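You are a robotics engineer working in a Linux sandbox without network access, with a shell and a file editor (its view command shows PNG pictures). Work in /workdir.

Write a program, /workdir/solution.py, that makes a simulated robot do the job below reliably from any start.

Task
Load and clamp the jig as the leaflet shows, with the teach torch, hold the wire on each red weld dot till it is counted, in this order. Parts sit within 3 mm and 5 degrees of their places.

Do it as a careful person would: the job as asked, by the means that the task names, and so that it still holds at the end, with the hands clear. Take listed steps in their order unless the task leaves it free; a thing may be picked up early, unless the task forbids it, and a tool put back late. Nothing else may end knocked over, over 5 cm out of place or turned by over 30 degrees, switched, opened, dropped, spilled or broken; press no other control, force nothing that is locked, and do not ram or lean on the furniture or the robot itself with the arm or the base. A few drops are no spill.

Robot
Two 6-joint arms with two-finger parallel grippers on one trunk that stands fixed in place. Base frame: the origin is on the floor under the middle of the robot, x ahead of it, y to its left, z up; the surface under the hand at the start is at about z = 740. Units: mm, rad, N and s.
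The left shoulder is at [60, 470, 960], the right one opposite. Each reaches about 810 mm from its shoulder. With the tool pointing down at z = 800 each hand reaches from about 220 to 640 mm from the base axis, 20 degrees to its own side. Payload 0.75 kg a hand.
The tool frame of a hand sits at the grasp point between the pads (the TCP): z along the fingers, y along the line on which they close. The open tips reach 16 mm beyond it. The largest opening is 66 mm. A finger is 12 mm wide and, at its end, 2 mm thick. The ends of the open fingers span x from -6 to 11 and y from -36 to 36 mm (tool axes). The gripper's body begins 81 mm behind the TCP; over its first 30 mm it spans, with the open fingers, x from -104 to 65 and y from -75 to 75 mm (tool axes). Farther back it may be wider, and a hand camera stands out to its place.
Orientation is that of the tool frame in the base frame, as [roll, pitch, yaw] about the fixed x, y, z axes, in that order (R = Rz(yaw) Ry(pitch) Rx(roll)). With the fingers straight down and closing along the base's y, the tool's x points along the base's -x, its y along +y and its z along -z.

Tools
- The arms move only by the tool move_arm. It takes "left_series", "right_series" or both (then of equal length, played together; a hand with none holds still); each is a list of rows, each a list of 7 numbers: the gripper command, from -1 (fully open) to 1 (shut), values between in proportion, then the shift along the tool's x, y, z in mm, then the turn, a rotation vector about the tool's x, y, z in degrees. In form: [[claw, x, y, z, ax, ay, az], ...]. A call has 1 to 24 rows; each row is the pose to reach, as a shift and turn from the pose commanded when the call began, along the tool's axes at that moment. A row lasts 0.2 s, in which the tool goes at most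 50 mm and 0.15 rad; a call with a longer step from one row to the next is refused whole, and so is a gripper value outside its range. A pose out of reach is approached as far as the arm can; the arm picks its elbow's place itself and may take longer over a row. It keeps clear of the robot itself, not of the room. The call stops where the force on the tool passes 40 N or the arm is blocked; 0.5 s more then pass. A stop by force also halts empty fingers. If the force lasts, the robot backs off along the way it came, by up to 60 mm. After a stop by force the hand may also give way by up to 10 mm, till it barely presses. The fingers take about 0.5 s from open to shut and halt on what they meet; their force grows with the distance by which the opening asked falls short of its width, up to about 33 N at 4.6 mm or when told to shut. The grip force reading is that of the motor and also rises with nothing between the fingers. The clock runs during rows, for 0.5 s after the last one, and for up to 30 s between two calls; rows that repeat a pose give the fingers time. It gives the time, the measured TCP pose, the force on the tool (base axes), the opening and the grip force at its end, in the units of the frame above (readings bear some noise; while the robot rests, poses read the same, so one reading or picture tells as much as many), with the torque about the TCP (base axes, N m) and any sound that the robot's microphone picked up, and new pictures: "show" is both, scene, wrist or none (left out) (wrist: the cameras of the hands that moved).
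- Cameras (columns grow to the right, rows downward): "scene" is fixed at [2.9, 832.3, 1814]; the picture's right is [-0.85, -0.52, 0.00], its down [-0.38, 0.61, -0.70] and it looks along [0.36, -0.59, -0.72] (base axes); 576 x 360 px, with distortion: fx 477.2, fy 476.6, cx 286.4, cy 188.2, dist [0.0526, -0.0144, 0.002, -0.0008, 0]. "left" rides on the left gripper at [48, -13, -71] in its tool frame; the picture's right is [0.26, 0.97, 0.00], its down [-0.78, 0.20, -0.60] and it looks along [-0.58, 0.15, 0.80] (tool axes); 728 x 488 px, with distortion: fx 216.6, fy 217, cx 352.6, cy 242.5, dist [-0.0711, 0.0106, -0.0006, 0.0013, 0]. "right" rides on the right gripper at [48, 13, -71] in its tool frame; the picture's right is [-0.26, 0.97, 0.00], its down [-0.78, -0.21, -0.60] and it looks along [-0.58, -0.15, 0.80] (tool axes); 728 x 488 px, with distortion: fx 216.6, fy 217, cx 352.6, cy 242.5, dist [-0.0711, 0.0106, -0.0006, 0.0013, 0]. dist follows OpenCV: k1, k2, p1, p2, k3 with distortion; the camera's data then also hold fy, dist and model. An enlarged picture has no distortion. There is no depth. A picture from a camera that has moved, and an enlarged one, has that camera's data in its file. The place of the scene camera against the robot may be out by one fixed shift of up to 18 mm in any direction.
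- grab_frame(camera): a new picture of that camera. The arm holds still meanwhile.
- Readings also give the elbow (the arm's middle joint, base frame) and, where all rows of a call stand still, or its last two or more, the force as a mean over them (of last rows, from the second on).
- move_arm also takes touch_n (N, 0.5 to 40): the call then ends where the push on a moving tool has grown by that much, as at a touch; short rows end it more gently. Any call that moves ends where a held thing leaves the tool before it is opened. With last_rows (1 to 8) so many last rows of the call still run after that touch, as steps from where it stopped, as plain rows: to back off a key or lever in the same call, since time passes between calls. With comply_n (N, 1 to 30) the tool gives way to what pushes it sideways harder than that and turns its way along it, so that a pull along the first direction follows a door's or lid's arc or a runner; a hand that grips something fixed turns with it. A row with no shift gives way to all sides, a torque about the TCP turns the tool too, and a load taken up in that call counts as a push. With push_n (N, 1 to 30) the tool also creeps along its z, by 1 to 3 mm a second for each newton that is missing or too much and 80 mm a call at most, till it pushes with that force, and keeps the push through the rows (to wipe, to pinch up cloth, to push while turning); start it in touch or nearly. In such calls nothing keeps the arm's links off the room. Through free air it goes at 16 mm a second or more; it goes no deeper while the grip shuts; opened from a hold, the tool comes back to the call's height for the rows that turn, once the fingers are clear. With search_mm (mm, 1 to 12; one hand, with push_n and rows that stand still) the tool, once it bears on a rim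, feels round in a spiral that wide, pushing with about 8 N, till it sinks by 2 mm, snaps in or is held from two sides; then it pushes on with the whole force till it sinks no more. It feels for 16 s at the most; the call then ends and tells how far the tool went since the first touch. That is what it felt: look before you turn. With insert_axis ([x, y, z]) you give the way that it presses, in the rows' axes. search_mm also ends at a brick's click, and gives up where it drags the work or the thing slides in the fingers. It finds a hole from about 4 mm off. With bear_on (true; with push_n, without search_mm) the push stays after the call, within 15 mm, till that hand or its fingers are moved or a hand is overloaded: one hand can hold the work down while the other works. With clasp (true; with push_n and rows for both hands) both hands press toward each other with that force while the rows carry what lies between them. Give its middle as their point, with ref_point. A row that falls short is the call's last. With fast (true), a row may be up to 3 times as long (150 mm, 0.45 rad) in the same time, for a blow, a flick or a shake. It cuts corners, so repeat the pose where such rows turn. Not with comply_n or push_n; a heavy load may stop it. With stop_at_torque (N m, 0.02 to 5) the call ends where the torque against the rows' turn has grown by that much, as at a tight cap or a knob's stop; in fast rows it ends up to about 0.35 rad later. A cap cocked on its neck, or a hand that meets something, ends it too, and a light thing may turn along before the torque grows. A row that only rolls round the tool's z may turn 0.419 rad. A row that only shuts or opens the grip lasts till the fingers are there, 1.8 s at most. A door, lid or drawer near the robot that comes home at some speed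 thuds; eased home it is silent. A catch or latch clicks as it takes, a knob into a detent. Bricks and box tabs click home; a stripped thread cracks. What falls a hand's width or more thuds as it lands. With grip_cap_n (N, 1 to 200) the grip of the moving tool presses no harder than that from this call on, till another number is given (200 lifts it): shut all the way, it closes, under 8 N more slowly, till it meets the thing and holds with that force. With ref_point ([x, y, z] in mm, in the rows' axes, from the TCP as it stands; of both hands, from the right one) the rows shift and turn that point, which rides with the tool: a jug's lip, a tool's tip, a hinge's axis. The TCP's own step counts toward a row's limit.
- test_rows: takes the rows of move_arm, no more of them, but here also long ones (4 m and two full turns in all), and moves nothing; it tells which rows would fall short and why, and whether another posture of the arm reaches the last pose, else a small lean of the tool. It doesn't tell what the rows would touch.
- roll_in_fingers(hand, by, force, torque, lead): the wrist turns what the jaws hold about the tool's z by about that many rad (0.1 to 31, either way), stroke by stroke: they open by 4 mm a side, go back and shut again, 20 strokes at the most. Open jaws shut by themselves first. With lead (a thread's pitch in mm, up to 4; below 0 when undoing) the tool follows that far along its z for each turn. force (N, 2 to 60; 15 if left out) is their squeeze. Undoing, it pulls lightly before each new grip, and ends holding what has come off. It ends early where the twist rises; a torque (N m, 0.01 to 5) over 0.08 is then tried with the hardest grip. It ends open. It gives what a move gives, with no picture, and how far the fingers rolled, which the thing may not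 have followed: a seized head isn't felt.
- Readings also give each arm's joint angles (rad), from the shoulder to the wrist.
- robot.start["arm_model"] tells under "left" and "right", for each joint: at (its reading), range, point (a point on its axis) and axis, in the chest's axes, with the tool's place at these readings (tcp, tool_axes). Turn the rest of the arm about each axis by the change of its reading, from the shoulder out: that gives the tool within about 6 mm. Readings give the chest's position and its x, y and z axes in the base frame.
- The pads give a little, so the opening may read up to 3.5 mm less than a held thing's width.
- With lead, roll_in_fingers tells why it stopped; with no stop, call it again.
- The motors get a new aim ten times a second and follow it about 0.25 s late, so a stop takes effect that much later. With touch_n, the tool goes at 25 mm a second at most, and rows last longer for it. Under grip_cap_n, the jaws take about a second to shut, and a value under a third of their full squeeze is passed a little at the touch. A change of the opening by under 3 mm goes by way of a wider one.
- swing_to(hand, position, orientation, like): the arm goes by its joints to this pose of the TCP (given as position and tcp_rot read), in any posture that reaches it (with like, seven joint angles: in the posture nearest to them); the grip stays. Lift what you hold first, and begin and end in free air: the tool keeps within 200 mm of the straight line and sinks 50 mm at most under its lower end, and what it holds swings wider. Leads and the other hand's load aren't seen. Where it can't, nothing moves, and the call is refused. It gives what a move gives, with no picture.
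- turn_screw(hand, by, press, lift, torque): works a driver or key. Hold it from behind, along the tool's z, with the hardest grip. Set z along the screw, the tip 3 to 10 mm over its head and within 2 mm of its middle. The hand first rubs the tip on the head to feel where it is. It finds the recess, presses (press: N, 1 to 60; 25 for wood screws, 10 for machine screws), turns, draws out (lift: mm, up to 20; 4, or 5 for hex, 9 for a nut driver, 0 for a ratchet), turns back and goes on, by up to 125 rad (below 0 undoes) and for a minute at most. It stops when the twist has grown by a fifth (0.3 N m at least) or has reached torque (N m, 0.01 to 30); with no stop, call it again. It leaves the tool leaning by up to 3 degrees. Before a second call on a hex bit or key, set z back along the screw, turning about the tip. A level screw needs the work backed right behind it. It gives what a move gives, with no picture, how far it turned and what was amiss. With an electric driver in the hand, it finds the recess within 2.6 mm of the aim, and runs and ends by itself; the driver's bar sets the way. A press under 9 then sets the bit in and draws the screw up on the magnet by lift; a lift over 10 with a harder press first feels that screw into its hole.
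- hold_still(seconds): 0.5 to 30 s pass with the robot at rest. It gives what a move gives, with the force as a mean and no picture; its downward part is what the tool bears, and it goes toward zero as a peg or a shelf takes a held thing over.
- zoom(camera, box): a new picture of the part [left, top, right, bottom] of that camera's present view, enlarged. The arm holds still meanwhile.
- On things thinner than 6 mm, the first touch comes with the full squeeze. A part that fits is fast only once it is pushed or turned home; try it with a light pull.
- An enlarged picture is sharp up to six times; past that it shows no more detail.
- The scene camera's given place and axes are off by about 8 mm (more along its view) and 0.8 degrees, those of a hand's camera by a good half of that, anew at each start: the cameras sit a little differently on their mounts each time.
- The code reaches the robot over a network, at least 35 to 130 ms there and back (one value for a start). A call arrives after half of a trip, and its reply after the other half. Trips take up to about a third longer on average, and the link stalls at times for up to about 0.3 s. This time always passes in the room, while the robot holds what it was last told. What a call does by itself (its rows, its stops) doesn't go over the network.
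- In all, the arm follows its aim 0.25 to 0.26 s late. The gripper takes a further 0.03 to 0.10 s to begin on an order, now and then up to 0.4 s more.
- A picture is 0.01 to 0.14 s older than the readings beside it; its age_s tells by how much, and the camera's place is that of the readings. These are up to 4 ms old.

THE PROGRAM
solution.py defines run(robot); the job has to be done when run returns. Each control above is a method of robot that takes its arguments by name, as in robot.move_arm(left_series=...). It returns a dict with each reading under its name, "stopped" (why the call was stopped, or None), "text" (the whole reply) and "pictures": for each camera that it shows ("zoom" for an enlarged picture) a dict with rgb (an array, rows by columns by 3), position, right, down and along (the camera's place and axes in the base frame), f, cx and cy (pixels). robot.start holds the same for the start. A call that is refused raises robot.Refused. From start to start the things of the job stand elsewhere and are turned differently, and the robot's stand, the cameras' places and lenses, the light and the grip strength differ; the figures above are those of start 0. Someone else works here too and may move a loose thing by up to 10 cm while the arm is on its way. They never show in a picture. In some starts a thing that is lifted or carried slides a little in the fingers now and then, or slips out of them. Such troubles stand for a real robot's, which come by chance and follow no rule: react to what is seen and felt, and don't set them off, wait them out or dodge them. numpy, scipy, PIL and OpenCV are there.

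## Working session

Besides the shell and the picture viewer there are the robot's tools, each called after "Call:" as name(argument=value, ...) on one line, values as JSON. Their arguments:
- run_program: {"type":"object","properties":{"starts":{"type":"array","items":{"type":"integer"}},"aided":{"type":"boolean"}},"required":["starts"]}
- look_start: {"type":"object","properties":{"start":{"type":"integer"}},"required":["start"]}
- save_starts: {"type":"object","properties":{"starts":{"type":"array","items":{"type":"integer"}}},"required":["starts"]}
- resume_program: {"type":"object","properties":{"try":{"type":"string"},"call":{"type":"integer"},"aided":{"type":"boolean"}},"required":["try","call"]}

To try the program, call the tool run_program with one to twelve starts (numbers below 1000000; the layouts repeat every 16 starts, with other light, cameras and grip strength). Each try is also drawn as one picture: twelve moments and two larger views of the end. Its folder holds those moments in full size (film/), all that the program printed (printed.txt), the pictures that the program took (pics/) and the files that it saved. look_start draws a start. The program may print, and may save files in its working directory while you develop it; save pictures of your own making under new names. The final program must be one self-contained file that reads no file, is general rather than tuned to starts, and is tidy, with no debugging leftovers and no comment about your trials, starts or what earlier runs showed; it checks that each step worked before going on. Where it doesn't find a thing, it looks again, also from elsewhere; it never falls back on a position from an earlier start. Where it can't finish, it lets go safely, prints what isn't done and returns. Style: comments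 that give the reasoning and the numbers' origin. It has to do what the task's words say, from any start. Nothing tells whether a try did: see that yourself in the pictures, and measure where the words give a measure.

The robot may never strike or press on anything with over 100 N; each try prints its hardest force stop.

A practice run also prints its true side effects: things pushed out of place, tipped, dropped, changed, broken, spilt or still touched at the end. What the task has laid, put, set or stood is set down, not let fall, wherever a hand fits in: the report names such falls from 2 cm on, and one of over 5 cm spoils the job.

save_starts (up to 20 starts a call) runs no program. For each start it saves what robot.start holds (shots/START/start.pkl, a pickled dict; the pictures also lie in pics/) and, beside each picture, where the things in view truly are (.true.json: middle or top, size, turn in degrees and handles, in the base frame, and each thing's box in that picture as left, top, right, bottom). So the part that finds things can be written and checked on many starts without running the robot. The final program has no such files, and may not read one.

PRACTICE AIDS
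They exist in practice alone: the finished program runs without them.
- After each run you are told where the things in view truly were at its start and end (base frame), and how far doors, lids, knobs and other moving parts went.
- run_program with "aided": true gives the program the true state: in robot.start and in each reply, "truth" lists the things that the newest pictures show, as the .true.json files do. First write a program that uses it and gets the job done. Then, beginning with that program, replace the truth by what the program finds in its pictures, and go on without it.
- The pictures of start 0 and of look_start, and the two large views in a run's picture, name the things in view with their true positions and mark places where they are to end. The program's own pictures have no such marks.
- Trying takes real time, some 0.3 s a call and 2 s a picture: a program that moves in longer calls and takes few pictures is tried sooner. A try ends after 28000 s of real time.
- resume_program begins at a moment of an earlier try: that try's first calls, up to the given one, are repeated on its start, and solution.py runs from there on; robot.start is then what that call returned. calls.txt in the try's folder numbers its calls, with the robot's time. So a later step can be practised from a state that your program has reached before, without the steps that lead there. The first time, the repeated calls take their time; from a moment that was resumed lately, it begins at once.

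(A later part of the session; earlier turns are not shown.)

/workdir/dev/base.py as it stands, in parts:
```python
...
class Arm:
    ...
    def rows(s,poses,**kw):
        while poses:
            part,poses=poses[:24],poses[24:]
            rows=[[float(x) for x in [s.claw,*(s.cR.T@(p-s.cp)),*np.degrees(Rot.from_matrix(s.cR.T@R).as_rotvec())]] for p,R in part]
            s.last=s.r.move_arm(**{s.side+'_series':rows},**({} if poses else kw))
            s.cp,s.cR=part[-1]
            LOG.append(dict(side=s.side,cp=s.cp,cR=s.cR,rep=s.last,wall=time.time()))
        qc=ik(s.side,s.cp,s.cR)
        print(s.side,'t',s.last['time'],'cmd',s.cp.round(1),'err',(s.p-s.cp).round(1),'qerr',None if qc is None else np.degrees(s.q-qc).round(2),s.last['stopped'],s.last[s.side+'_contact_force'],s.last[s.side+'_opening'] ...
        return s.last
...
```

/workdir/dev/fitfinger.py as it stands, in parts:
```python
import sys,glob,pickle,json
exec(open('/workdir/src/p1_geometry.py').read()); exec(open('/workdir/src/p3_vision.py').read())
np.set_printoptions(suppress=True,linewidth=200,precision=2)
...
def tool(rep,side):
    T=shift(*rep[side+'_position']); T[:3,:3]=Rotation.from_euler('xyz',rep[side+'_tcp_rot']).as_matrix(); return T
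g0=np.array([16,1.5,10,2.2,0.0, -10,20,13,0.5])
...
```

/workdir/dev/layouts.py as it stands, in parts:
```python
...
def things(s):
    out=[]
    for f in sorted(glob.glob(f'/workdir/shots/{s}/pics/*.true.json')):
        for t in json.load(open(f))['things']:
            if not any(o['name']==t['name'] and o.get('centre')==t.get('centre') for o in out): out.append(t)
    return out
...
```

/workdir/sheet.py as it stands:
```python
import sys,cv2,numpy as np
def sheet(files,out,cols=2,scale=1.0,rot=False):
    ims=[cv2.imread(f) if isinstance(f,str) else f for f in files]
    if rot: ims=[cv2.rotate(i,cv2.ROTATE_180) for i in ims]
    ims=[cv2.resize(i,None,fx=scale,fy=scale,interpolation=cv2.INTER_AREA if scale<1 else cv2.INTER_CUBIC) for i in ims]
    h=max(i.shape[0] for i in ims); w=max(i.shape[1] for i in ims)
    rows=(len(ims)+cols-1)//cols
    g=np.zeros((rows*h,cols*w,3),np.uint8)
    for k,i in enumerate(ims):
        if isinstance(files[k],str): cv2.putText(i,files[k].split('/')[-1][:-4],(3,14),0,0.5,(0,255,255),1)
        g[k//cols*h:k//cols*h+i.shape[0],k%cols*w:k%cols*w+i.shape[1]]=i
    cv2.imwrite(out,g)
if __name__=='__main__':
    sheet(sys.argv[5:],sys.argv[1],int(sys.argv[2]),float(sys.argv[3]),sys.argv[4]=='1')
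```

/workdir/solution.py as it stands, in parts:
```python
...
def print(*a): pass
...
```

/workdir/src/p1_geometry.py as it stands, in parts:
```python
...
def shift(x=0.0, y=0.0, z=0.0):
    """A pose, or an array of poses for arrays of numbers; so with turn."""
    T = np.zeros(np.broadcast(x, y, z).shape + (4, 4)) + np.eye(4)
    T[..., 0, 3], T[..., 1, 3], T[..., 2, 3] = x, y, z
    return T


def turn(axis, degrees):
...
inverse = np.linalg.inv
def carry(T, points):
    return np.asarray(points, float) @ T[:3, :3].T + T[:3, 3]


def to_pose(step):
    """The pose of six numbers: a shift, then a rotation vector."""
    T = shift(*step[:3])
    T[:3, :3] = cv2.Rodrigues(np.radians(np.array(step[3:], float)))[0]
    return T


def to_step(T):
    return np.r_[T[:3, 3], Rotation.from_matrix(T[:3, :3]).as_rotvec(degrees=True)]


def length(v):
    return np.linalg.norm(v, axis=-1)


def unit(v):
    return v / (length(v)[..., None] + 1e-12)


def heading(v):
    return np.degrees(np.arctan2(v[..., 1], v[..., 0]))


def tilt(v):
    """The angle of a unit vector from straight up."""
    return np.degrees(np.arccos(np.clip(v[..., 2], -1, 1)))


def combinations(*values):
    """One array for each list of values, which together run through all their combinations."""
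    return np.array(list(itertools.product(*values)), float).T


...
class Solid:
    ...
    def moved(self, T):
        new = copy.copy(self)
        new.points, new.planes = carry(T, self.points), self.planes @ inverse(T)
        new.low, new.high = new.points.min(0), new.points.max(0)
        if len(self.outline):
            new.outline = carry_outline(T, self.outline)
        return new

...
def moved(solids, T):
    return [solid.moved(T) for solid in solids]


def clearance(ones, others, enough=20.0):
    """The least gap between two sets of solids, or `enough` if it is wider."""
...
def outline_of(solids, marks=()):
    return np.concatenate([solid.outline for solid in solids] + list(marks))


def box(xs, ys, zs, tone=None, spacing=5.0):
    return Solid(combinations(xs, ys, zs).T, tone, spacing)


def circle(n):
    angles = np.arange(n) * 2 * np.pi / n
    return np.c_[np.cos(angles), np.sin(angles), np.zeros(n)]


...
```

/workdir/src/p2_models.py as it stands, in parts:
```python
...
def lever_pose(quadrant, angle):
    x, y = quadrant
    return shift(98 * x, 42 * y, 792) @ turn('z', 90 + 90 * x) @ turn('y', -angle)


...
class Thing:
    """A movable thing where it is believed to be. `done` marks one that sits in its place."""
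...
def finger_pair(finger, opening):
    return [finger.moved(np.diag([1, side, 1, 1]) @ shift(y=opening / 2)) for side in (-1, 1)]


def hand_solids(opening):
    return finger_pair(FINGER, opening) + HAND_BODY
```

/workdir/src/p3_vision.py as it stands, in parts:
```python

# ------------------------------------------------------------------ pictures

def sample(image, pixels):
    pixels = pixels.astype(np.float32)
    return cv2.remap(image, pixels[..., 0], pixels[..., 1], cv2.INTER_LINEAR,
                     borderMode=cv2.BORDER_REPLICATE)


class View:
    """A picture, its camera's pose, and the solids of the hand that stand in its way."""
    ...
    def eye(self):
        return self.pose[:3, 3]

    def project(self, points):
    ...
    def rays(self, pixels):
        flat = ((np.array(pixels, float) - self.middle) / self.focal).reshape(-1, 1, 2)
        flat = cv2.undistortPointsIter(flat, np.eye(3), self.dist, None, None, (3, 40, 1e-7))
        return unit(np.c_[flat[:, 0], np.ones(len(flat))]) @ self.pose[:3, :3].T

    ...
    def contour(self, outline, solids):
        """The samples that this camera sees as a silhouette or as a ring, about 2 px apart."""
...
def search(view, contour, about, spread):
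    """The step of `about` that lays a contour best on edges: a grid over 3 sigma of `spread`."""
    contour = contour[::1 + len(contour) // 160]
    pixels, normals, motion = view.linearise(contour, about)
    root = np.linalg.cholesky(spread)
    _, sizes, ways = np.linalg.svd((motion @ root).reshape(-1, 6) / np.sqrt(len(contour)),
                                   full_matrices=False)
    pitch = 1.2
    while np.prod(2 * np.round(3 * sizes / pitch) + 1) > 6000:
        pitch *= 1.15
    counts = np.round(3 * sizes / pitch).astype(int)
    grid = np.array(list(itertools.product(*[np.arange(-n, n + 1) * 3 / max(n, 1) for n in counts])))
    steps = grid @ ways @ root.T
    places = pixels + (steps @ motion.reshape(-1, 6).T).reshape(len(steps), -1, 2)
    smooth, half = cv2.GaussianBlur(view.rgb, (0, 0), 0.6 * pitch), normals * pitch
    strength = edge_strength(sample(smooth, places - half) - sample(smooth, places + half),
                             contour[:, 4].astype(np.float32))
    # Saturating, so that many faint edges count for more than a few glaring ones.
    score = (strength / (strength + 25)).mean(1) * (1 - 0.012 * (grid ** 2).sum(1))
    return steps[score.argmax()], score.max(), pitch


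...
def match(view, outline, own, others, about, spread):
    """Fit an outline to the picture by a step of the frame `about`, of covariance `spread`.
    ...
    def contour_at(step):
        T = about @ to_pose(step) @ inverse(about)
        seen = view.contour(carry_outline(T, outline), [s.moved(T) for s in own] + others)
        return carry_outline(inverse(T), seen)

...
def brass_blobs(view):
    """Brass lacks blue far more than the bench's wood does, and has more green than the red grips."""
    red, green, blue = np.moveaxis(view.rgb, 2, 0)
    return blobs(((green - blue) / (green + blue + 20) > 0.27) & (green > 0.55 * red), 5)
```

```bash
cd /workdir && cat >> src/p3_vision.py <<'E'


def from_above(view, z, xs, ys):
    """The picture laid on the level z: rows run along x, columns along y."""
    points = combinations(xs, ys, [z]).T
    return sample(view.rgb, view.project(points).reshape(len(xs), len(ys), 2)), points


def jig_guesses(view):
    """Places in the robot's frame at which the picture shows the stops' pattern, best first."""
    xs, ys = np.arange(100, 900, 2.0), np.arange(-700, 700, 2.0)
    _, green, blue = np.moveaxis(from_above(view, PLATE + 7, xs, ys)[0], 2, 0)
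    pattern = np.zeros((101, 161), np.float32)
    for stop in STOPS:
        (i, j), (k, l) = np.round([stop.low[:2] / 2, stop.high[:2] / 2]).astype(int) + (50, 80)
        pattern[i:k + 1, j:l + 1] = 1
    score = cv2.matchTemplate((green - blue) / (green + blue + 20),
                              cv2.GaussianBlur(pattern, (0, 0), 1.5), cv2.TM_CCOEFF_NORMED)
    return [shift(xs[i + 50], ys[j + 80]) for i, j in peaks(score, 15, 0.15)[:3]]


def peaks(score, apart, least):
    """The cells of a map's local maxima, highest first."""
    highest = cv2.dilate(score, np.ones((2 * apart + 1,) * 2, np.uint8))
    cells = np.argwhere((score == highest) & (score > least))
    return cells[np.argsort(-score[tuple(cells.T)])]


def align_with_stops(view):
    """Correct a camera's pose that is degrees off: each two blobs vote for a turn onto two stops."""
    stops, pixels = np.array([stop.points.mean(0) for stop in STOPS]), brass_blobs(view)
    if len(pixels) < 8:
        return False
    seen, known, ranges = view.rays(pixels), unit(stops - view.eye), length(stops - view.eye)
    pairs = np.argwhere(seen @ known.T > np.cos(np.radians(10)))
    if len(pairs) < 8:
        return False
    drawn = pairs[np.random.default_rng(0).integers(len(pairs), size=(2, 60000))]
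    a, b = seen[drawn[..., 0]], known[drawn[..., 1]]
    alike = np.flatnonzero(abs(length(a[0] - a[1]) - length(b[0] - b[1])) < 0.08 * length(b[0] - b[1]))

    def axes(rays):
        middle, across = unit(rays[0] + rays[1]), unit(rays[0] - rays[1])
        return np.stack([middle, across, np.cross(middle, across)], -1)[alike[:3000]]

    cosines = seen @ axes(a) @ axes(b).transpose(0, 2, 1) @ known.T
    misses = np.sqrt(np.maximum(2 - 2 * cosines.max(1), 0)) * ranges
    best = np.maximum(1 - misses / 8, 0).sum(1).argmax()
    hit = misses[best] < 7
    if hit.sum() < 8:
        return False
    before, pixels = view.pose, pixels[cosines[best].argmax(0)[hit]]

    def residuals(step):
        view.pose = before @ to_pose(step)
        return np.r_[(view.project(stops[hit]) - pixels).ravel(), step[:3] / 10]

    residuals(least_squares(residuals, np.zeros(6), loss='soft_l1', x_scale=[5] * 3 + [1] * 3).x)
    return True


def sigmas(*values):
    return np.diag(np.square(values, dtype=float))


def locate_camera(view, others, spread):
    """Fit a camera to the jig. Gives the match, its step now being the camera's own, or None."""
    before = view.pose
    for rough in (False, True):
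        view.pose = before
        # A grid search is sure up to about a degree; beyond that the blobs come first.
        if align_with_stops(view) if rough else spread.diagonal()[3:].max() < 1:
            fit = match(view, JIG_OUTLINE, FIXED, others, view.pose,
                        sigmas(3, 3, 3, 0.6, 0.6, 0.4) if rough else spread)
            if fit.share > 0.6 and fit.count > 60:
                view.pose = view.pose @ inverse(to_pose(fit.step))
                fit.step = to_step(inverse(before) @ view.pose)
                return fit
    view.pose = before
    return None
E
python3 - <<'E'
s=open('/workdir/src/p1_geometry.py').read()
s=s.replace("    return np.array(list(itertools.product(*values)), float).T\n","    return np.array(np.meshgrid(*values, indexing='ij'), float).reshape(len(values), -1)\n")
open('/workdir/src/p1_geometry.py','w').write(s)
s=open('/workdir/src/p3_vision.py').read()
s=s.replace("[s.moved(T) for s in own] + others","moved(own, T) + others")
s=s.replace("grid = np.array(list(itertools.product(*[np.arange(-n, n + 1) * 3 / max(n, 1) for n in counts])))","grid = combinations(*[np.arange(-n, n + 1) * 3 / max(n, 1) for n in counts]).T")
open('/workdir/src/p3_vision.py','w').write(s)
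E
cat > src/p4_arm.py <<'E'


# ------------------------------------------------------------------ an arm

class Trouble(Exception):
    """A step that did not work, and what was seen or felt."""


# The links as robot.start['arm_model'] gives them: waist, shoulder, elbow, roll, pitch, roll.
SHOULDERS = {'left': shift(60, 470, 960), 'right': shift(60, -470, 960)}
LINKS = [(shift(), 'z'), (shift(), 'y'), (shift(59.55, 0, 300), 'y'),
         (shift(z=200), 'z'), (shift(z=100), 'y'), (shift(z=199.7), 'z')]
# Rough masses (kg) and their places on links 1 to 5: only the shape of the sag matters.
MASSES = [(0.8, (20, 0, 200)), (0.32, (0, 0, 105)), (0.41, (0, 0, 51)), (0.12, (0, 0, 50)),
          (0.6, (-15, 0, -105))]
# Within the joints' ranges. The shoulder gets no farther than 66 degrees, near a straight elbow
# friction reads as a crash, and near a straight wrist the two rolls spin.
LOWEST = np.array([-120, -60, 33, -150, 16, -171.0])
HIGHEST = np.array([120, 64, 150, 150, 122, 171.0])
# How far each joint rests from its command after moving backward (first row) and forward.
FRICTION = np.array([[0.2, 2.4, 0.75, 0.2, 0.25, 0.15], [-0.12, 0.25, 0.0, -0.2, -0.4, -0.35]])
# What may be wrong in the readings, as standard deviations: the shoulder's pose, the joints' zeros,
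# their sag per N m, their gain per radian, the tool's pose, and a rest that holds only nearby.
ERRORS = np.array([[15, 15, 6, 0.4, 0.4, 0.1], [1, 1.2, 1.2, 2, 1.5, 3.5], [0.01, 0.2, 0.3, 1, 0.8, 2],
                   [0.2, 0.8, 0.4, 0.3, 0.3, 0.1], [1, 1, 1, 0.3, 0.3, 0.3],
                   [0.5, 0.5, 0.5, 0.12, 0.12, 0.1]])


def link_poses(q):
    turns = [link @ turn(axis, q[..., k]) for k, (link, axis) in enumerate(LINKS)]
    return list(itertools.accumulate(turns, np.matmul))


def joint_angles(T):
    """The inverse of link_poses, elbow up. Out of reach, the arm points toward the pose."""
    wrist = T[..., :3, 3] - 199.7 * T[..., :3, 2]
    upper, crank = np.hypot(59.55, 300), np.degrees(np.arctan2(59.55, 300))
    bend = np.arccos(np.clip((length(wrist) ** 2 - upper ** 2 - 300 ** 2) / (600 * upper), -1,
                             np.cos(np.radians(LOWEST[2] - 7 - crank))))
    waist, elbow = heading(wrist), np.degrees(bend) + crank
    shoulder = tilt(unit(wrist)) - crank - np.degrees(np.arctan2(np.sin(bend), upper / 300 + np.cos(bend)))
    rest = turn('y', -shoulder - elbow) @ turn('z', -waist) @ T
    return np.stack([waist, shoulder, elbow, heading(rest[..., 2]), tilt(rest[..., 2]),
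                     heading(rest[..., 2, :2] * (-1, 1))], -1)


def within_range(q):
    return ((q >= LOWEST) & (q <= HIGHEST)).all(-1)


def subdivide(corners, pace=1.0):
    """Joint angles, one set a row, along straight legs: about 30 mm or 7 degrees a row."""
    path = []
    for a, b in zip(corners, corners[1:]):
        n = int(np.max(abs(b - a) / (3.5, 3, 4, 7, 6, 7)) / pace) + 1
        path += [a + (b - a) * k / n for k in range(1, n + 1)]
    return path


class Arm:
    """One arm, moved by its joints in the jig's frame and calibrated by a Kalman filter."""

    def __init__(self, robot, name):
        self.robot, self.name = robot, name
        self.shoulder = SHOULDERS[name]  # in the jig's frame, once the jig is found
        self.errors, self.spread = np.zeros(ERRORS.size), sigmas(*ERRORS.ravel())
        self.held, self.grip = None, None  # the thing in the hand, and the tool's pose in its frame
        self.read(robot.start)
        self.opening = self.gap
        self.aim, self.goal = self.q, self.q  # the command, and where it was to bring the joints
        self.lag = FRICTION.copy()
        self.mount = self.find_mount(View(robot.start['pictures'][name]))

    def read(self, reply):
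        self.reply, self.gap = reply, reply[self.name + '_opening']
        self.reading = shift(*reply[self.name + '_position'])
        self.reading[:3, :3] = Rotation.from_euler('xyz', reply[self.name + '_tcp_rot']).as_matrix()
        # The pose reads finer than the joints do.
        self.q = joint_angles(inverse(SHOULDERS[self.name]) @ self.reading)

    def find_mount(self, view):
        """The camera's pose on the tool, from where the fingers show in its picture."""
        view.pose = inverse(self.reading) @ view.pose
        fingers = finger_pair(FINGER_END, self.gap)
        outline = outline_of(fingers)
        fit = match(view, outline[outline[:, 0, 2] > -20], fingers, [], view.pose,
                    sigmas(3.5, 3.5, 5, 0.5, 0.5, 0.5))
        return view.pose @ inverse(to_pose(fit.step))

    def joint_errors(self, q, errors):
        _, zero, sag, gain, _, _ = errors.reshape(6, 6)
        links, torques, moment, weight = link_poses(q), np.zeros(q.shape), 0, 0
        for k in range(5, 0, -1):
            mass, place = MASSES[k - 1]
            moment, weight = moment + mass * links[k][..., :3, :] @ (*place, 1), weight + mass
            lever = moment - weight * links[k][..., :3, 3]
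            axis = links[k][..., :3, 'xyz'.index(LINKS[k][1])]
            torques[..., k] = (np.cross(lever, (0, 0, -0.00981)) * axis).sum(-1)
        return zero + sag * torques + gain * np.radians(q - (0, 25, 75, 0, 60, 0))

    def pose_at(self, q, errors=None):
        errors = self.errors if errors is None else errors
        tool = link_poses(q + self.joint_errors(q, errors))[-1]
        return self.shoulder @ to_pose(errors[:6]) @ tool @ to_pose(errors[24:30] + errors[30:])

    def joints_for(self, pose):
        errors = self.errors
        q = joint_angles(inverse(self.shoulder @ to_pose(errors[:6])) @ pose
                         @ inverse(to_pose(errors[24:30] + errors[30:])))
        return q - self.joint_errors(q - errors[6:12], errors)

    @property
    def pose(self):
        return self.pose_at(self.q)

    def calibrate(self, view, others):
        """Give a hand picture its true pose, and learn the arm's errors from it."""
        view.pose = self.pose @ self.mount
        view.hand = moved(hand_solids(self.gap), self.pose)
        hiding = others + (moved(self.held.kind.solids, self.pose @ inverse(self.grip)) if self.held else [])
        expected = inverse(view.pose)

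        def linearised(errors):
            steps = np.array([to_step(expected @ self.pose_at(self.q, errors + nudge) @ self.mount)
                              for nudge in np.eye(len(errors) + 1, len(errors)) * 0.01])
            return steps[-1], (steps[:-1] - steps[-1]).T * 100

        _, slope = linearised(self.errors)
        fit = locate_camera(view, hiding, slope @ self.spread @ slope.T + sigmas(1, 1, 1, 0.2, 0.2, 0.2))
        if fit:
            # Neighbouring edge samples err alike, so a picture is trusted to 0.2 mm at best.
            noise = inverse(fit.information + sigmas(*[0.02] * 6)) * 3 + sigmas(0.2, 0.2, 0.2, 0.04, 0.04, 0.04)
            errors = self.errors
            for _ in range(3):
                step, slope = linearised(errors)
                gain = self.spread @ slope.T @ inverse(slope @ self.spread @ slope.T + noise)
                errors = self.errors + gain @ (fit.step - step + slope @ (errors - self.errors))
            self.errors, self.spread = errors, self.spread - gain @ slope @ self.spread
            self.spread = (self.spread + self.spread.T) / 2
        view.pose = self.pose @ self.mount
        view.hand = moved(hand_solids(self.gap), self.pose)
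        return fit

    def forget_nearby(self, travel):
        """The error that holds only nearby fades over some 25 degrees of joint travel."""
        kept = np.r_[np.ones(30), np.full(6, np.exp(-travel / 25))]
        self.errors = self.errors * kept
        self.spread = self.spread * np.outer(kept, kept) + np.diag((1 - kept ** 2) * ERRORS.ravel() ** 2)

    def send(self, aims, **options):
        """Command these joint angles, a row each. False if the robot stopped short."""
        aims = list(aims)
        while aims:
            start, rows = inverse(link_poses(self.aim)[-1]), []
            while aims and len(rows) < 24:
                step = to_step(inverse(link_poses(self.aim)[-1]) @ link_poses(aims[0])[-1])
                parts = int(max(length(step[:3]) / 45, length(step[3:]) / 8)) + 1
                self.aim = aims.pop(0) if parts == 1 else self.aim + (aims[0] - self.aim) / parts
                rows.append([1 - self.opening / 33, *to_step(start @ link_poses(self.aim)[-1])])
                if length(rows[-1][4:]) > 120:  # a rotation vector turns over at 180 degrees
                    break
            before = self.q
            self.read(self.robot.move_arm(**{self.name + '_series': np.array(rows).tolist()},
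                                          **({} if aims else options)))
            self.forget_nearby(length(self.q - before))
            if self.reply['stopped']:
                self.aim = self.goal = self.q  # after a stop the command is the measured pose
                return False
        return True

    def follow(self, path, free=True, **options):
        """Bring the joints along a path, each commanded as far beyond it as friction holds it back."""
        aims, aim, way = [], self.aim, np.full(6, -1)
        for q in path:
            moving = abs(q - self.goal) > 0.04
            way = np.where(moving, q > self.goal, way)
            aim = np.where(moving, q - self.lag[way, range(6)], aim)
            self.goal = np.where(moving, q, self.goal)
            aims.append(np.clip(aim, LOWEST - (3, 3, 7, 3, 6, 3), HIGHEST + 3))
        if not self.send(aims + aims[-1:], **options):
            return False
        for k in np.flatnonzero((way >= 0) & free):
            lag = self.lag[way[k], k] + 0.7 * (self.q[k] - self.goal[k])
            self.lag[way[k], k] = np.clip(lag, FRICTION[way[k], k] - 1.5, FRICTION[way[k], k] + 1.5)
        return True

    def line(self, start, end, pace):
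        """Joint angles along a straight move of the tool, `pace` mm a row."""
        step = to_step(inverse(start) @ end)
        n = int(max(length(step[:3]), 3 * length(step[3:])) / pace) + 1
        return list(self.joints_for(np.array([start @ to_pose(step * k / n) for k in range(1, n + 1)])))

    def slide(self, pose, pace=12.0, free=True):
        self.goal = self.q
        return self.follow(self.line(self.pose, pose, pace), free)

    def settle(self, pose, points, tolerance, tries=10):
        """Nudge the joints till these points of the tool lie right in plan. They stick and slip
        by a millimetre or two, so it is a matter of trying until the readings are good."""
        target = self.joints_for(pose)
        for _ in range(tries):
            miss = carry(self.pose, points) - carry(pose, points)
            if length(miss[:, :2]).max() < tolerance and abs(miss[:, 2]).max() < 3 * tolerance:
                return True
            self.goal = self.q
            off = abs(target - self.q) > np.array([0.05, 0.2, 0.2, 0.2, 0.15, 0.25]) * tolerance
            self.follow([np.where(off, target, self.q)])
        return False

    def open(self, opening):
        self.opening = float(np.clip(opening, 0, 66))
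        self.send([self.aim] * 2)
E
cat > dev/lib.py <<'E'
import glob,pickle,json,sys,time,os
for _f in sorted(glob.glob('/workdir/src/p*.py')): exec(compile(open(_f).read(),_f,'exec'))
np.set_printoptions(suppress=True,linewidth=200,precision=2)
sys.path.insert(0,'/workdir')
from sheet import sheet
def load(f):
    d=json.load(open(f[:-4]+'.json')); d['rgb']=cv2.imread(f)[...,::-1]; return View(d)
def draw(view,items,box=None,k=1):
    im=np.ascontiguousarray(view.rgb[...,::-1].astype(np.uint8))
    if box is None: box=(0,0,*view.size)
    im=cv2.resize(im[box[1]:box[3],box[0]:box[2]],None,fx=k,fy=k,interpolation=cv2.INTER_CUBIC)
    for pts,col in items:
        for u in (view.project(pts)-box[:2]+.5)*k:
            if 0<=u[0]<im.shape[1] and 0<=u[1]<im.shape[0]: im[int(u[1]),int(u[0])]=col
    return im
E
cat > /tmp/t1.py <<'E'
import sys; sys.path.insert(0,'/workdir/dev')
from lib import *
from layouts import things
for s in range(16):
    v=load(f'/workdir/shots/{s}/pics/000_scene.png'); J=[t for t in things(s) if t['name']=='small weld jig'][0]['centre']
    print(s,[(g[:2,3]-J[:2]) for g in jig_guesses(v)])
P=pickle.load(open('/workdir/dev/poses2.pkl','rb'))
class R: pass
levers=sum([Thing(LEVER,lever_pose(q,100)).solids for q in QUADRANTS],[])
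for (s,side),ds in P.items():
    r=R(); r.start=pickle.load(open(f'/workdir/shots/{s}/start.pkl','rb'))
    a=Arm(r,side); a.shoulder=shift(*(-ds[0]['J']+[12,-10,0]))@a.shoulder
    print(s,side,to_step(inverse(ds[0]['M'])@a.mount)); out=[]
    for d in ds:
        q=joint_angles(inverse(SHOULDERS[side])@d['T']); a.forget_nearby(length(q-a.q)); a.q=q; v=load('/workdir/'+d['f']); p0=a.pose; t=time.time(); fit=a.calibrate(v,levers)
        out.append('%s/%.1f/%.1f'%('%.2f'%fit.share if fit else None,length((a.pose-p0)[:3,3]),length((d['C']@inverse(a.mount)-a.pose)[:3,3])))
    print(' '.join(out),round(time.time()-t,2))
E
python3 /tmp/t1.py
```

```text
0 [array([  4., -14.]), array([  4., 104.]), array([   4., -286.])]
1 [array([-10., -14.]), array([  -8., -288.]), array([-10., 102.])]
2 [array([-14.,  28.]), array([ -12., -238.]), array([ 86., 238.])]
3 [array([ 4., -4.]), array([  4., 112.]), array([90., -2.])]
4 [array([-12., -18.]), array([-12., 208.]), array([-216., -172.])]
5 [array([0., 8.]), array([ -2., 122.]), array([  82., -392.])]
6 [array([ 4., 24.]), array([  4., 244.]), array([   4., -242.])]
7 [array([-10.,   2.]), array([ -8., 274.]), array([-116.,    6.])]
8 [array([18., -2.]), array([  18., -278.]), array([128., 200.])]
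9 [array([-22., -10.]), array([-22., 104.]), array([ -18., -224.])]
10 [array([-18.,   8.]), array([ -22., -258.]), array([ -22., -220.])]
11 [array([-6.,  0.]), array([-110., -212.]), array([ -6., 116.])]
12 [array([ 6., 28.]), array([   4., -238.]), array([   4., -200.])]
13 [array([-2.,  4.]), array([  -6., -268.]), array([  0., 274.])]
14 [array([-20., -20.]), array([-10., 294.]), array([-20., 204.])]
15 [array([-16.,  18.]), array([ -14., -202.]), array([-118., -198.])]
7 left [-0.38 -0.08 -0.07  0.06  0.05 -0.11]
0.79/16.0/0.8 0.92/0.6/0.9 0.89/0.4/0.8 0.97/0.4/0.8 0.87/0.2/0.7 0.86/0.3/0.6 0.92/0.3/0.6 0.91/0.8/0.6 0.93/0.4/0.5 0.89/0.3/1.0 0.87/0.4/0.9 0.94/0.7/0.2 0.92/0.6/0.6 0.91/0.3/0.7 0.08
7 right [ 0.15  0.06 -0.16  0.14 -0.17  0.07]
None/0.0/14.1 0.86/14.2/0.5 0.86/2.0/0.9 0.82/0.8/0.7 0.90/0.4/0.7 0.86/0.5/0.7 0.84/0.4/2.0 0.89/0.5/0.6 0.84/0.5/0.4 0.92/0.2/1.0 0.88/0.7/0.7 0.87/0.4/0.2 0.93/0.3/1.0 0.89/0.1/0.5 0.1
9 left [ 0.06  0.05 -0.01  0.18 -0.16 -0.02]
None/0.0/22.7 None/0.0/17.9 0.69/21.8/0.9 0.85/2.0/0.9 0.84/0.7/0.7 0.83/1.1/1.1 0.85/0.7/0.8 0.93/1.9/1.2 0.82/0.7/0.5 0.88/0.4/0.6 0.83/0.5/1.5 0.83/0.6/0.7 0.82/0.3/0.5 0.83/5.4/1.0 0.1
9 right [ 0.22  0.32 -0.08  0.35 -0.25  0.09]
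0.77/15.5/0.9 0.83/1.8/0.8 0.80/1.5/1.5 0.87/1.6/1.5 0.83/0.4/1.0 0.89/0.3/0.7 0.88/0.4/0.4 0.85/1.3/0.4 0.87/0.6/0.7 0.89/0.4/0.6 0.75/0.2/0.1 0.81/0.5/0.6 0.74/0.6/0.6 0.86/0.1/0.6 0.09
5 left [-0.08  0.05 -0.2   0.12 -0.07 -0.04]
0.80/16.6/1.4 0.88/2.2/0.6 0.87/1.2/0.4 0.89/0.7/0.6 0.88/1.5/0.5 0.87/0.2/0.6 0.92/0.5/1.1 0.81/0.7/0.6 0.89/0.7/0.6 0.89/0.4/0.8 0.88/0.7/0.5 0.86/0.7/1.3 0.84/0.4/0.4 0.86/0.4/0.6 0.07
5 right [ 0.07 -0.04 -0.01  0.12 -0.15  0.02]
0.82/11.0/0.2 0.90/2.5/1.1 0.91/1.4/0.6 0.89/0.4/0.8 0.86/0.9/0.5 0.87/0.2/0.7 0.90/0.6/1.2 0.91/0.5/1.2 0.89/0.4/0.9 0.92/0.3/0.5 0.81/0.5/0.6 0.86/0.2/1.2 0.87/0.5/0.6 0.87/0.5/0.9 0.07
2 left [-0.29 -0.1  -0.04  0.05  0.01 -0.04]
None/0.0/20.3 None/0.0/20.1 None/0.0/18.1 None/0.0/19.4 None/0.0/18.7 None/0.0/18.8 None/0.0/20.1 None/0.0/18.1 None/0.0/16.9 None/0.0/15.6 0.87/18.8/0.7 None/0.0/2.9 None/0.0/2.2 None/0.0/2.3 0.05
2 right [-0.04 -0.09  0.02  0.08 -0.09  0.01]
0.72/13.7/2.7 None/0.0/4.2 None/0.0/3.3 None/0.0/2.4 None/0.0/3.4 None/0.0/3.7 None/0.0/3.2 None/0.0/3.5 None/0.0/2.6 None/0.0/3.1 None/0.0/2.9 None/0.0/3.1 None/0.0/2.9 None/0.0/3.5 0.07
```

```bash
cd /workdir && grep -A8 "def brass_blobs" dev/cam.py; cat > /tmp/t2.py <<'E'
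import sys; sys.path.insert(0,'/workdir/dev')
from lib import *
P=pickle.load(open('/workdir/dev/poses2.pkl','rb'))
levers=sum([Thing(LEVER,lever_pose(q,100)).solids for q in QUADRANTS],[])
ims=[]
for key,i in (((2,'left'),0),((2,'right'),1),((9,'left'),0),((7,'right'),0)):
    d=P[key][i]; v=load('/workdir/'+d['f']); v.pose=shift(*(-d['J']+[12,-10,0]))@d['T']@d['M']; v.hand=moved(hand_solids(66),v.pose@inverse(d['M']))
    b=brass_blobs(v); ok=align_with_stops(v); print(len(b),ok,to_step(inverse(d['C'])@v.pose))
    fit=match(v,JIG_OUTLINE,FIXED,levers,v.pose,sigmas(3,3,3,.6,.6,.4)); print(fit.share,fit.count,to_step(inverse(d['C'])@v.pose@inverse(to_pose(fit.step))))
    v.pose=d['C']; im=draw(v,[(v.contour(JIG_OUTLINE,FIXED)[:,0],(0,255,0))])
    for u in b: cv2.circle(im,tuple(int(x) for x in u),3,(255,0,255),1)
    ims.append(im)
sheet(ims,'/workdir/v/a.png',2)
E
python3 /tmp/t2.py
```

```text
def brass_blobs(c,amin=8):
    f=c.im.astype(np.float32); B,G,R=f[...,0],f[...,1],f[...,2]
    m=((G-B)/(G+B+20)>0.27)&(G>0.55*R)
    n,l,st,ce=cv2.connectedComponentsWithStats(m.astype(np.uint8))
    return ce[1:][st[1:,4]>=amin],m
40 True [-7.91 -0.68  0.02  0.1   0.96 -0.21]
0.0 0 [-7.91 -0.68  0.02  0.1   0.96 -0.21]
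31 True [-6.24  1.44  4.37  0.87  0.59  0.88]
0.8639344262295082 527 [-0.52  0.57  1.19  0.35 -0.07  0.11]
26 True [-2.72 -3.48 -2.75 -0.74  0.2   0.29]
0.0 0 [-2.72 -3.48 -2.75 -0.74  0.2   0.29]
24 True [ 7.43 15.52  6.28  4.33 -1.8  -0.95]
0.0 0 [ 7.43 15.52  6.28  4.33 -1.8  -0.95]
```

View /workdir/v/a.png

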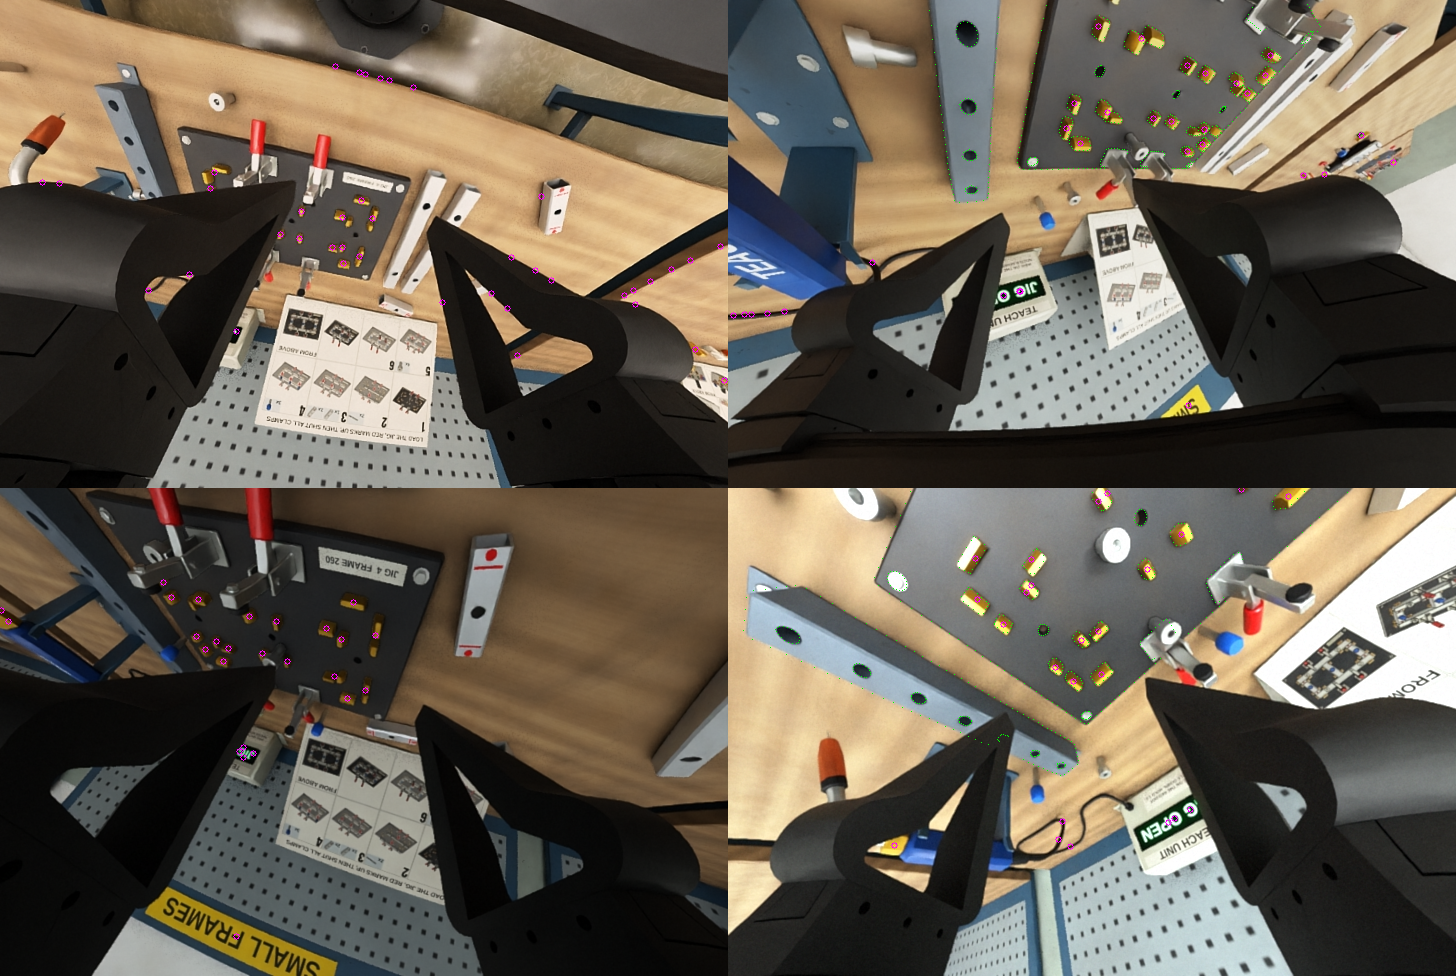

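```bash
cd /workdir && python3 - <<'E'
s=open('/workdir/src/p4_arm.py').read()
s=s.replace('''        view.pose = self.pose @ self.mount
        view.hand = moved(hand_solids(self.gap), self.pose)
''','''        self.place_camera(view)
''')
s=s.replace('''    def calibrate(self''','''    def place_camera(self, view):
        view.pose = self.pose @ self.mount
        view.hand = moved(finger_pair(FINGER, self.gap) + HAND_BODY[:1], self.pose)

    def calibrate(self''')
open('/workdir/src/p4_arm.py','w').write(s)
E
python3 /tmp/t1.py | tail -16
```

```text
7 left [-0.38 -0.08 -0.07  0.06  0.05 -0.11]
0.79/16.0/0.8 0.92/0.6/0.9 0.89/0.4/0.8 0.97/0.4/0.8 0.87/0.2/0.7 0.86/0.3/0.6 0.92/0.3/0.6 0.91/0.8/0.6 0.93/0.4/0.5 0.89/0.3/1.0 0.87/0.4/0.9 0.94/0.7/0.2 0.92/0.6/0.6 0.91/0.3/0.7 0.07
7 right [ 0.15  0.06 -0.16  0.14 -0.17  0.07]
None/0.0/14.1 0.86/14.2/0.5 0.86/2.0/0.9 0.82/0.8/0.7 0.90/0.4/0.7 0.86/0.5/0.7 0.84/0.4/2.0 0.89/0.5/0.6 0.84/0.5/0.4 0.92/0.2/1.0 0.88/0.7/0.7 0.87/0.4/0.2 0.93/0.3/1.0 0.89/0.1/0.5 0.12
9 left [ 0.06  0.05 -0.01  0.18 -0.16 -0.02]
0.80/22.1/0.7 0.88/1.9/0.5 0.83/0.3/0.8 0.85/1.1/0.6 0.85/0.7/0.6 0.83/0.7/0.7 0.85/0.4/0.7 0.93/0.7/1.0 0.82/0.6/0.4 0.87/0.3/0.7 0.83/0.4/1.8 0.83/0.5/0.7 0.82/0.2/0.3 0.83/5.4/1.0 0.1
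9 right [ 0.22  0.32 -0.08  0.35 -0.25  0.09]
0.77/15.5/0.9 0.83/1.8/0.8 0.80/1.5/1.5 0.87/1.6/1.5 0.83/0.4/1.0 0.89/0.3/0.7 0.88/0.4/0.4 0.85/1.3/0.4 0.87/0.6/0.7 0.89/0.4/0.6 0.75/0.2/0.1 0.81/0.5/0.6 0.74/0.6/0.6 0.86/0.1/0.6 0.09
5 left [-0.08  0.05 -0.2   0.12 -0.07 -0.04]
0.80/16.6/1.4 0.88/2.2/0.6 0.87/1.2/0.4 0.89/0.7/0.6 0.88/1.5/0.5 0.87/0.2/0.6 0.92/0.5/1.1 0.81/0.7/0.6 0.89/0.7/0.6 0.89/0.4/0.8 0.88/0.7/0.5 0.86/0.7/1.3 0.84/0.4/0.4 0.86/0.4/0.6 0.07
5 right [ 0.07 -0.04 -0.01  0.12 -0.15  0.02]
0.82/11.0/0.2 0.90/2.5/1.1 0.91/1.4/0.6 0.89/0.4/0.8 0.86/0.9/0.5 0.87/0.2/0.7 0.90/0.6/1.2 0.91/0.5/1.2 0.89/0.4/0.9 0.92/0.3/0.5 0.81/0.5/0.6 0.86/0.2/1.2 0.87/0.5/0.6 0.87/0.5/0.9 0.07
2 left [-0.29 -0.1  -0.04  0.05  0.01 -0.04]
0.92/19.3/1.3 0.91/1.3/0.6 0.89/2.3/0.4 0.93/0.5/0.7 0.93/0.8/0.5 0.95/0.5/0.7 0.90/0.2/0.6 0.88/0.5/0.6 0.95/2.1/0.7 0.94/0.7/1.0 0.92/0.4/0.8 0.91/0.3/0.4 0.92/0.3/0.5 0.88/0.6/1.1 0.07
2 right [-0.04 -0.09  0.02  0.08 -0.09  0.01]
0.75/14.3/1.8 0.87/3.9/0.8 0.91/0.8/0.9 0.89/0.4/0.7 0.89/0.5/1.4 0.89/0.5/0.5 0.92/0.2/0.7 0.91/0.3/2.2 0.92/0.2/0.4 0.89/0.4/0.4 0.86/0.4/0.7 0.94/0.3/0.9 0.90/0.8/0.3 0.90/0.3/0.7 0.07
```

```bash
cd /workdir && cat > src/p5_plan.py <<'E'


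# ------------------------------------------------------------------ planning

def hold(along, height, lean):
    """The tool's pose with its fingertips at (along, 0, height), leaning about the closing line."""
    return shift(along, 0, height) @ turn('y', 180 + lean) @ shift(*-FINGER_TIPS)


def holds_of(kind):
    """The ways to hold a kind of part, their costs, and the turns that leave the part the same."""
    offsets = {RAIL: range(-60, 61, 15), PLAIN: (-10, 0, 10), MARKED: (-10, 0, 10)}.get(kind, [0])
    along, lean = combinations(offsets, (-48, -42, -35, -28, -20, -10, 0, 10, 20, 28, 35, 42, 48))
    holds = hold(along, {PIN: 7, BUSH: 5.5}.get(kind, -3), lean)
    spins = turn('z', np.arange(0, 360, 15 if kind in PEGS else 180))
    return holds, (lean / 30) ** 2 + (along / 25) ** 2, spins


def strain(q):
    """What a posture costs: nothing in mid-range, much near the limits, where moves get rough."""
    margins = np.minimum(q - LOWEST, HIGHEST - q)
    cost = 4 * (np.maximum(1 - margins / (20, 6, 25, 30, 20, 15), 0) ** 2).sum(-1)
    return np.where((margins > (1, 1, 1, 3, 2, 3)).all(-1), cost, np.inf)


def hand_gap(pose, opening, obstacles):
    """The hand's room at a pose. Its body is modelled more roughly than its fingers."""
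    return clearance(moved(finger_pair(FINGER, opening), pose), obstacles,
                     clearance(moved(HAND_BODY, pose), obstacles) - 4)


def crowding(pose, opening, obstacles):
    """What the things around cost the hand, there and on its way in along the fingers."""
    gap = np.inf
    for back in (0, 30, 60):
        gap = min(gap, hand_gap(pose @ shift(z=-back), opening, obstacles))
        if gap < 0.5:
            return np.inf
    return 12 / (gap + 1.5) - 12 / 17.5


def free_spots(kind, obstacles):
    """Poses in which a part can be left on the bench, and a cost for each one's lack of room."""
    x, y, yaw = combinations(np.arange(-185, 200, 25), np.arange(-310, 460, 25),
                             [0] if kind in PEGS else np.arange(0, 180, 30))
    spots = shift(x, y, TABLE - kind.low[2]) @ turn('z', yaw)
    column = box(*np.array([kind.low, kind.high]).T[:2], (kind.low[2] + 2, 130), spacing=12)
    obstacles = [solid for solid in obstacles if solid is not BENCH_TOP]
    gaps = np.array([clearance([there], obstacles, min(25, there.low[0] - BENCH_TOP.low[0]))
                     for there in map(column.moved, spots)])
    return spots[gaps > 9], 30 / gaps[gaps > 9]


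class Move:
    """One carry: the arm, the tool's pose at the pick, and the part's pose before and after."""

    def __init__(self, arm, grip, source, target, cost, final):
        self.arm, self.grip, self.source, self.target = arm, grip, source, target
        self.cost, self.final = cost, final


def plan_move(arms, part, target, obstacles):
    """The next carry on a part's way to a target pose (None: anywhere on the bench), or None.

    That is straight there if one arm can do it, else to a spot from which an arm can, else to any
    easy spot. Costs are first those of reach alone; those of crowding, which take long to find,
    are added for the best plan until the best plan has them all.
    """
    holds, awkward, spins = holds_of(part.kind)
    poses = np.array([part.pose, part.pose if target is None else target])

    def reach_costs(pose):
        tools = pose @ spins @ holds[:, None]
        askew = np.where(abs(tools[..., 2, 1]) > 0.2, np.inf, 0)  # the fingers have to close level
        return [strain(arm.joints_for(tools)) + askew + awkward[:, None] / 2 for arm in arms]

    costs, known = np.array([reach_costs(pose) for pose in poses]), set()

    def cheapest(routes, extra):
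        least = costs.min(-1)
        while True:
            legs = least[routes[:, :-1]] + least[routes[:, 1:]]
            totals = legs.min((2, 3)).sum(1) + extra
            best = totals.argmin()
            if np.isinf(totals[best]):
                return None
            grasps = [(at, *way, costs[at][way].argmin()) for k, leg in enumerate(legs[best])
                      for way in [np.unravel_index(leg.argmin(), leg.shape)] for at in routes[best, k:k + 2]]
            for at, a, h, s in set(grasps) - known:
                opening = part.kind.width + (5 if at == 1 else 10)
                costs[at, a, h, s] += crowding(poses[at] @ spins[s] @ holds[h], opening, obstacles)
                least[at, a, h] = costs[at, a, h].min()
            if known.issuperset(grasps):
                (_, a, h, s), (at, _, _, t) = grasps[:2]
                return Move(arms[a], holds[h], part.pose @ spins[s], poses[at] @ spins[t], totals[best], at == 1)
            known.update(grasps)

    direct = None if target is None else cheapest(np.array([[0, 1]]), 0)
    if direct and direct.cost < 7:  # a second carry is reckoned at 7
        return direct
    spots, cramped = free_spots(part.kind, obstacles)
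    poses, costs = np.r_[poses, spots], np.r_[costs, [reach_costs(spot) for spot in spots]]
    routes = combinations([0], np.arange(len(spots)) + 2, [1]).T.astype(int)
    cramped = cramped + length(spots[:, :3, 3] - part.place) / 400
    staged = None if target is None else cheapest(routes, cramped + 5)
    plans = [plan for plan in (direct, staged) if plan]
    return min(plans, key=lambda plan: plan.cost) if plans else cheapest(routes[:, :2], cramped + 30)
E
cat > dev/truth.py <<'E'
KINDS={'long frame rail':RAIL,'marked cross tube':MARKED,'plain cross tube':PLAIN,'locating pin':PIN,'weld bush':BUSH}
def true_pose(t,J):
    k=KINDS[t['name']]; c=np.array(t['centre'],float)-(J[0],J[1],0); c[2]=np.mean(t['foot_top_z']) if t['tilt']<2 else c[2]
    if k in BARS: return shift(*c)@turn('z',t['yaw'])
    return shift(*c)@turn('z',t['yaw'])@turn('y',t['tilt'])@shift(z=-(k.low[2]+k.high[2])/2)
def true_parts(T,J): return [Thing(KINDS[t['name']],true_pose(t,J)) for t in T if t['name'] in KINDS]
E
cat > /tmp/t3.py <<'E'
import sys; sys.path.insert(0,'/workdir/dev')
from lib import *
from layouts import things
exec(open('/workdir/dev/truth.py').read())
class R: pass
SL=[(RAIL,shift(x,0,768.5)@turn('z',90)) for x in(57.5,-57.5)]+[(k,shift(0,y,768.5)) for k,y in((MARKED,117.5),(PLAIN,0),(MARKED,-117.5))]+[(PIN,shift(0,y,781)) for y in(117.5,0,-117.5)]+[(BUSH,shift(57.5*x,82*y,781)) for x,y in QUADRANTS[::-1]]
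for s in map(int,sys.argv[1:]):
    T=things(s); J=np.array([t for t in T if t['name']=='small weld jig'][0]['centre']); J[2]=0
    r=R(); r.start=pickle.load(open(f'/workdir/shots/{s}/start.pkl','rb')); arms=[Arm(r,n) for n in('left','right')]
    for a in arms: a.shoulder=shift(*-J)@a.shoulder
    parts=true_parts(T,J); oth=[Thing(LEVER,lever_pose(q,100)) for q in QUADRANTS]+[Thing(TORCH,TORCH_AT_REST)]
    obs=lambda p:FIXED+sum([t.solids for t in parts+oth if t is not p],[])
    out=[]; t0=time.time()
    def desc(m): 
        g=m.grip@shift(*FINGER_TIPS); return '%s%+.0f%s'%(m.arm.name[0],np.degrees(np.arctan2(-g[0,2],-g[2,2])),'@%.0f'%g[0,3] if abs(g[0,3])>1 else '')
    for p in parts:
        if p.kind is BUSH and abs(p.place[0])<95 and abs(p.place[1])<155:
            m=plan_move(arms,p,None,obs(p)); out.append('clear:'+(desc(m) if m else 'FAIL')); p.put(m.target if m else shift(-180,-250,762))
    for k,tg in SL:
        c=[p for p in parts if p.kind is k and not p.done]
        if not c: continue
        p=min(c,key=lambda p:length(p.place-tg[:3,3])); txt=''
        for i in range(4):
            m=plan_move(arms,p,tg,obs(p))
            if not m: txt+='FAIL'; break
            txt+=('(%.0f)'%m.cost if i==0 else ',')+desc(m); p.put(m.target)
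            if m.final: break
        p.put(tg); p.done=True; out.append(k.name[:2]+txt)
    print(s,' '.join(out),round(time.time()-t0),flush=True)
E
export OMP_NUM_THREADS=1 OPENBLAS_NUM_THREADS=1; (timeout 560 python3 /tmp/t3.py 0 1 2 3 4 5 6 7 > /tmp/o1 2>&1 & timeout 560 python3 /tmp/t3.py 8 9 10 11 12 13 14 15 > /tmp/o2 2>&1; wait); cat /tmp/o1 /tmp/o2
```

```text
0 clear:r-0 clear:r-0 raFAIL ra(9)l+20@60 ma(1)l-10 pl(10)l-0,r+10 ma(10)l-0,r+20 pi(4)r-35 pi(2)r-28 pi(1)r-10 bu(1)r-10 bu(5)r-42 bu(2)r-0 bu(2)r-20 6
1 clear:r+10 clear:r-0 clear:FAIL ra(18)l+10,r+10@-15 ra(12)l+10,r-0 ma(11)l+20,r+20 pl(9)l+10@10,r-0 ma(8)l-0,r-0 pi(3)r+28 pi(1)r-0 bu(1)r-0 bu(2)r+20 bu(2)r-0 bu(2)r-10 9
2 clear:r-20 ra(17)l-0,r+20@60 ra(9)l-48@-45 maFAIL pl(10)l-0,r+10 ma(10)l+10,r+20 pi(4)r-35 pi(1)r+10 pi(1)r-10 bu(4)r-35 bu(3)l-28 bu(1)r-0 buFAIL 8
3 clear:r-0 raFAIL ra(9)l-48@-45 ma(1)l+10 pl(10)l-0,r+10 maFAIL pi(6)r-42 pi(1)r+10 pi(1)r-0 bu(1)r-10 bu(3)l+20 bu(2)r+10 bu(2)r-20 6
4 clear:r-0 ra(33)l+10@15,l+10,l+10,l+10 ra(9)l+42@45 ma(6)l-35 pl(9)l-0,r-0 ma(9)l-0,r-10 pi(3)r+28 pi(2)r-0 pi(3)r-28 bu(1)r-0 bu(2)r-20 bu(3)r-20 bu(2)r-10 9
5 clear:l-0 clear:r-10 ra(12)l-48@-45 ra(9)l+20@60 ma(1)l+10 pl(10)l+10,r+10 maFAIL pi(5)l+42 pi(1)r-10 pi(1)r+10 bu(1)r-0 bu(2)r-20 bu(1)r-0 bu(3)r-20 6
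6 clear:r-20 clear:r-0 clear:r-0 clear:r-0 ra(32)l-0,l-0,l-0,l-0 ra(10)l+42@45 ma(4)l+28 pl(11)l-0,r+20 ma(10)l-0,r+20 pi(5)r-42 pi(1)r+10 pi(5)r-42 bu(2)r+10 bu(6)r-42 bu(1)r-0 bu(2)r-20 9
7 clear:l+10 clear:l-35 ra(11)l+42@45 ra(2)l-0 ma(2)l-10@-10 pl(1)l+10 ma(14)l-10@-10,r+10@10 pi(5)l-35 pi(2)l-20 pi(4)r+35 bu(3)r-28 bu(3)l-28 bu(2)l+10 bu(13)r-42 4
8 clear:r-0 clear:r+28 ra(32)l-0,l-0,l-0,l-0 ra(9)l+20@60 ma(1)l-10 pl(13)l+10@10,r+10 ma(10)l+10,r+20 pi(3)r-35 pi(1)r+10 pi(5)r-42 bu(3)r-28 bu(4)l-28 bu(2)r+10 bu(3)r-20 10
9 clear:r-20 ra(8)r-0 ra(9)l-48@-45 ma(2)r+28 pl(11)l+20@10,r-0 maFAIL piFAIL pi(1)r+10 pi(1)r-0 bu(2)r+10 bu(4)r-35 bu(2)r-0 bu(1)r-0 7
10 clear:l+20 clear:l+10 clear:l-0 ra(2)l-0 ra(2)l-0 ma(4)l+20 pl(1)l-0 ma(2)l+20 pi(13)r-42,l-0 pi(5)r-42 pi(2)r-20 buFAIL bu(1)l+10 bu(1)l-0 bu(1)l-0 3
11 clear:r-0 ra(11)r-42@-45 ra(9)r+42@45 ma(1)r-0 pl(8)l-0,r-0 ma(9)l-0,r-0 pi(2)r-28 pi(1)r-0 pi(1)r-0 bu(3)r-10 bu(1)r-0 buFAIL bu(2)r+10 7
12 clear:r-0 clear:r+10 clear:l+20 ra(32)l-0,l-0,l-0,l-0 ra(10)l-48@-45 ma(11)l-0,l-35 pl(12)l-0,r+28 ma(15)l-28@-10,r-35 pi(3)r-35 pi(1)r+10 pi(1)r-0 bu(3)r-28 bu(6)r-42 bu(1)r-0 bu(2)r-20 12
13 clear:r+20 ra(10)l+20@60 ra(2)l-0 ma(1)l-0 pl(1)l+10 ma(13)l+20@10,r+10 pi(11)r-35,l-0 pi(3)r+35 pi(2)r+20 buFAIL bu(2)l-10 bu(2)r-10 bu(9)r-20,l-0 5
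14 clear:l+20 ra(12)l-20@-60 ra(2)l-0 ma(1)l-0 pl(3)l-0@10 ma(11)l-0@10,r+10 piFAIL pi(3)r+35 pi(1)r+10 bu(7)l+35 bu(1)l-10 bu(2)r-10 bu(2)l-0 4
15 clear:r-0 clear:r-0 ra(12)l-0,r+10@-15 ra(10)l-48@-45 maFAIL pl(9)l-0,r-0 ma(8)l-0,r-0 pi(1)r+10 pi(2)r-20 pi(1)r-10 bu(1)r+10 bu(1)r-0 bu(1)r-0 bu(2)r-20 8
```

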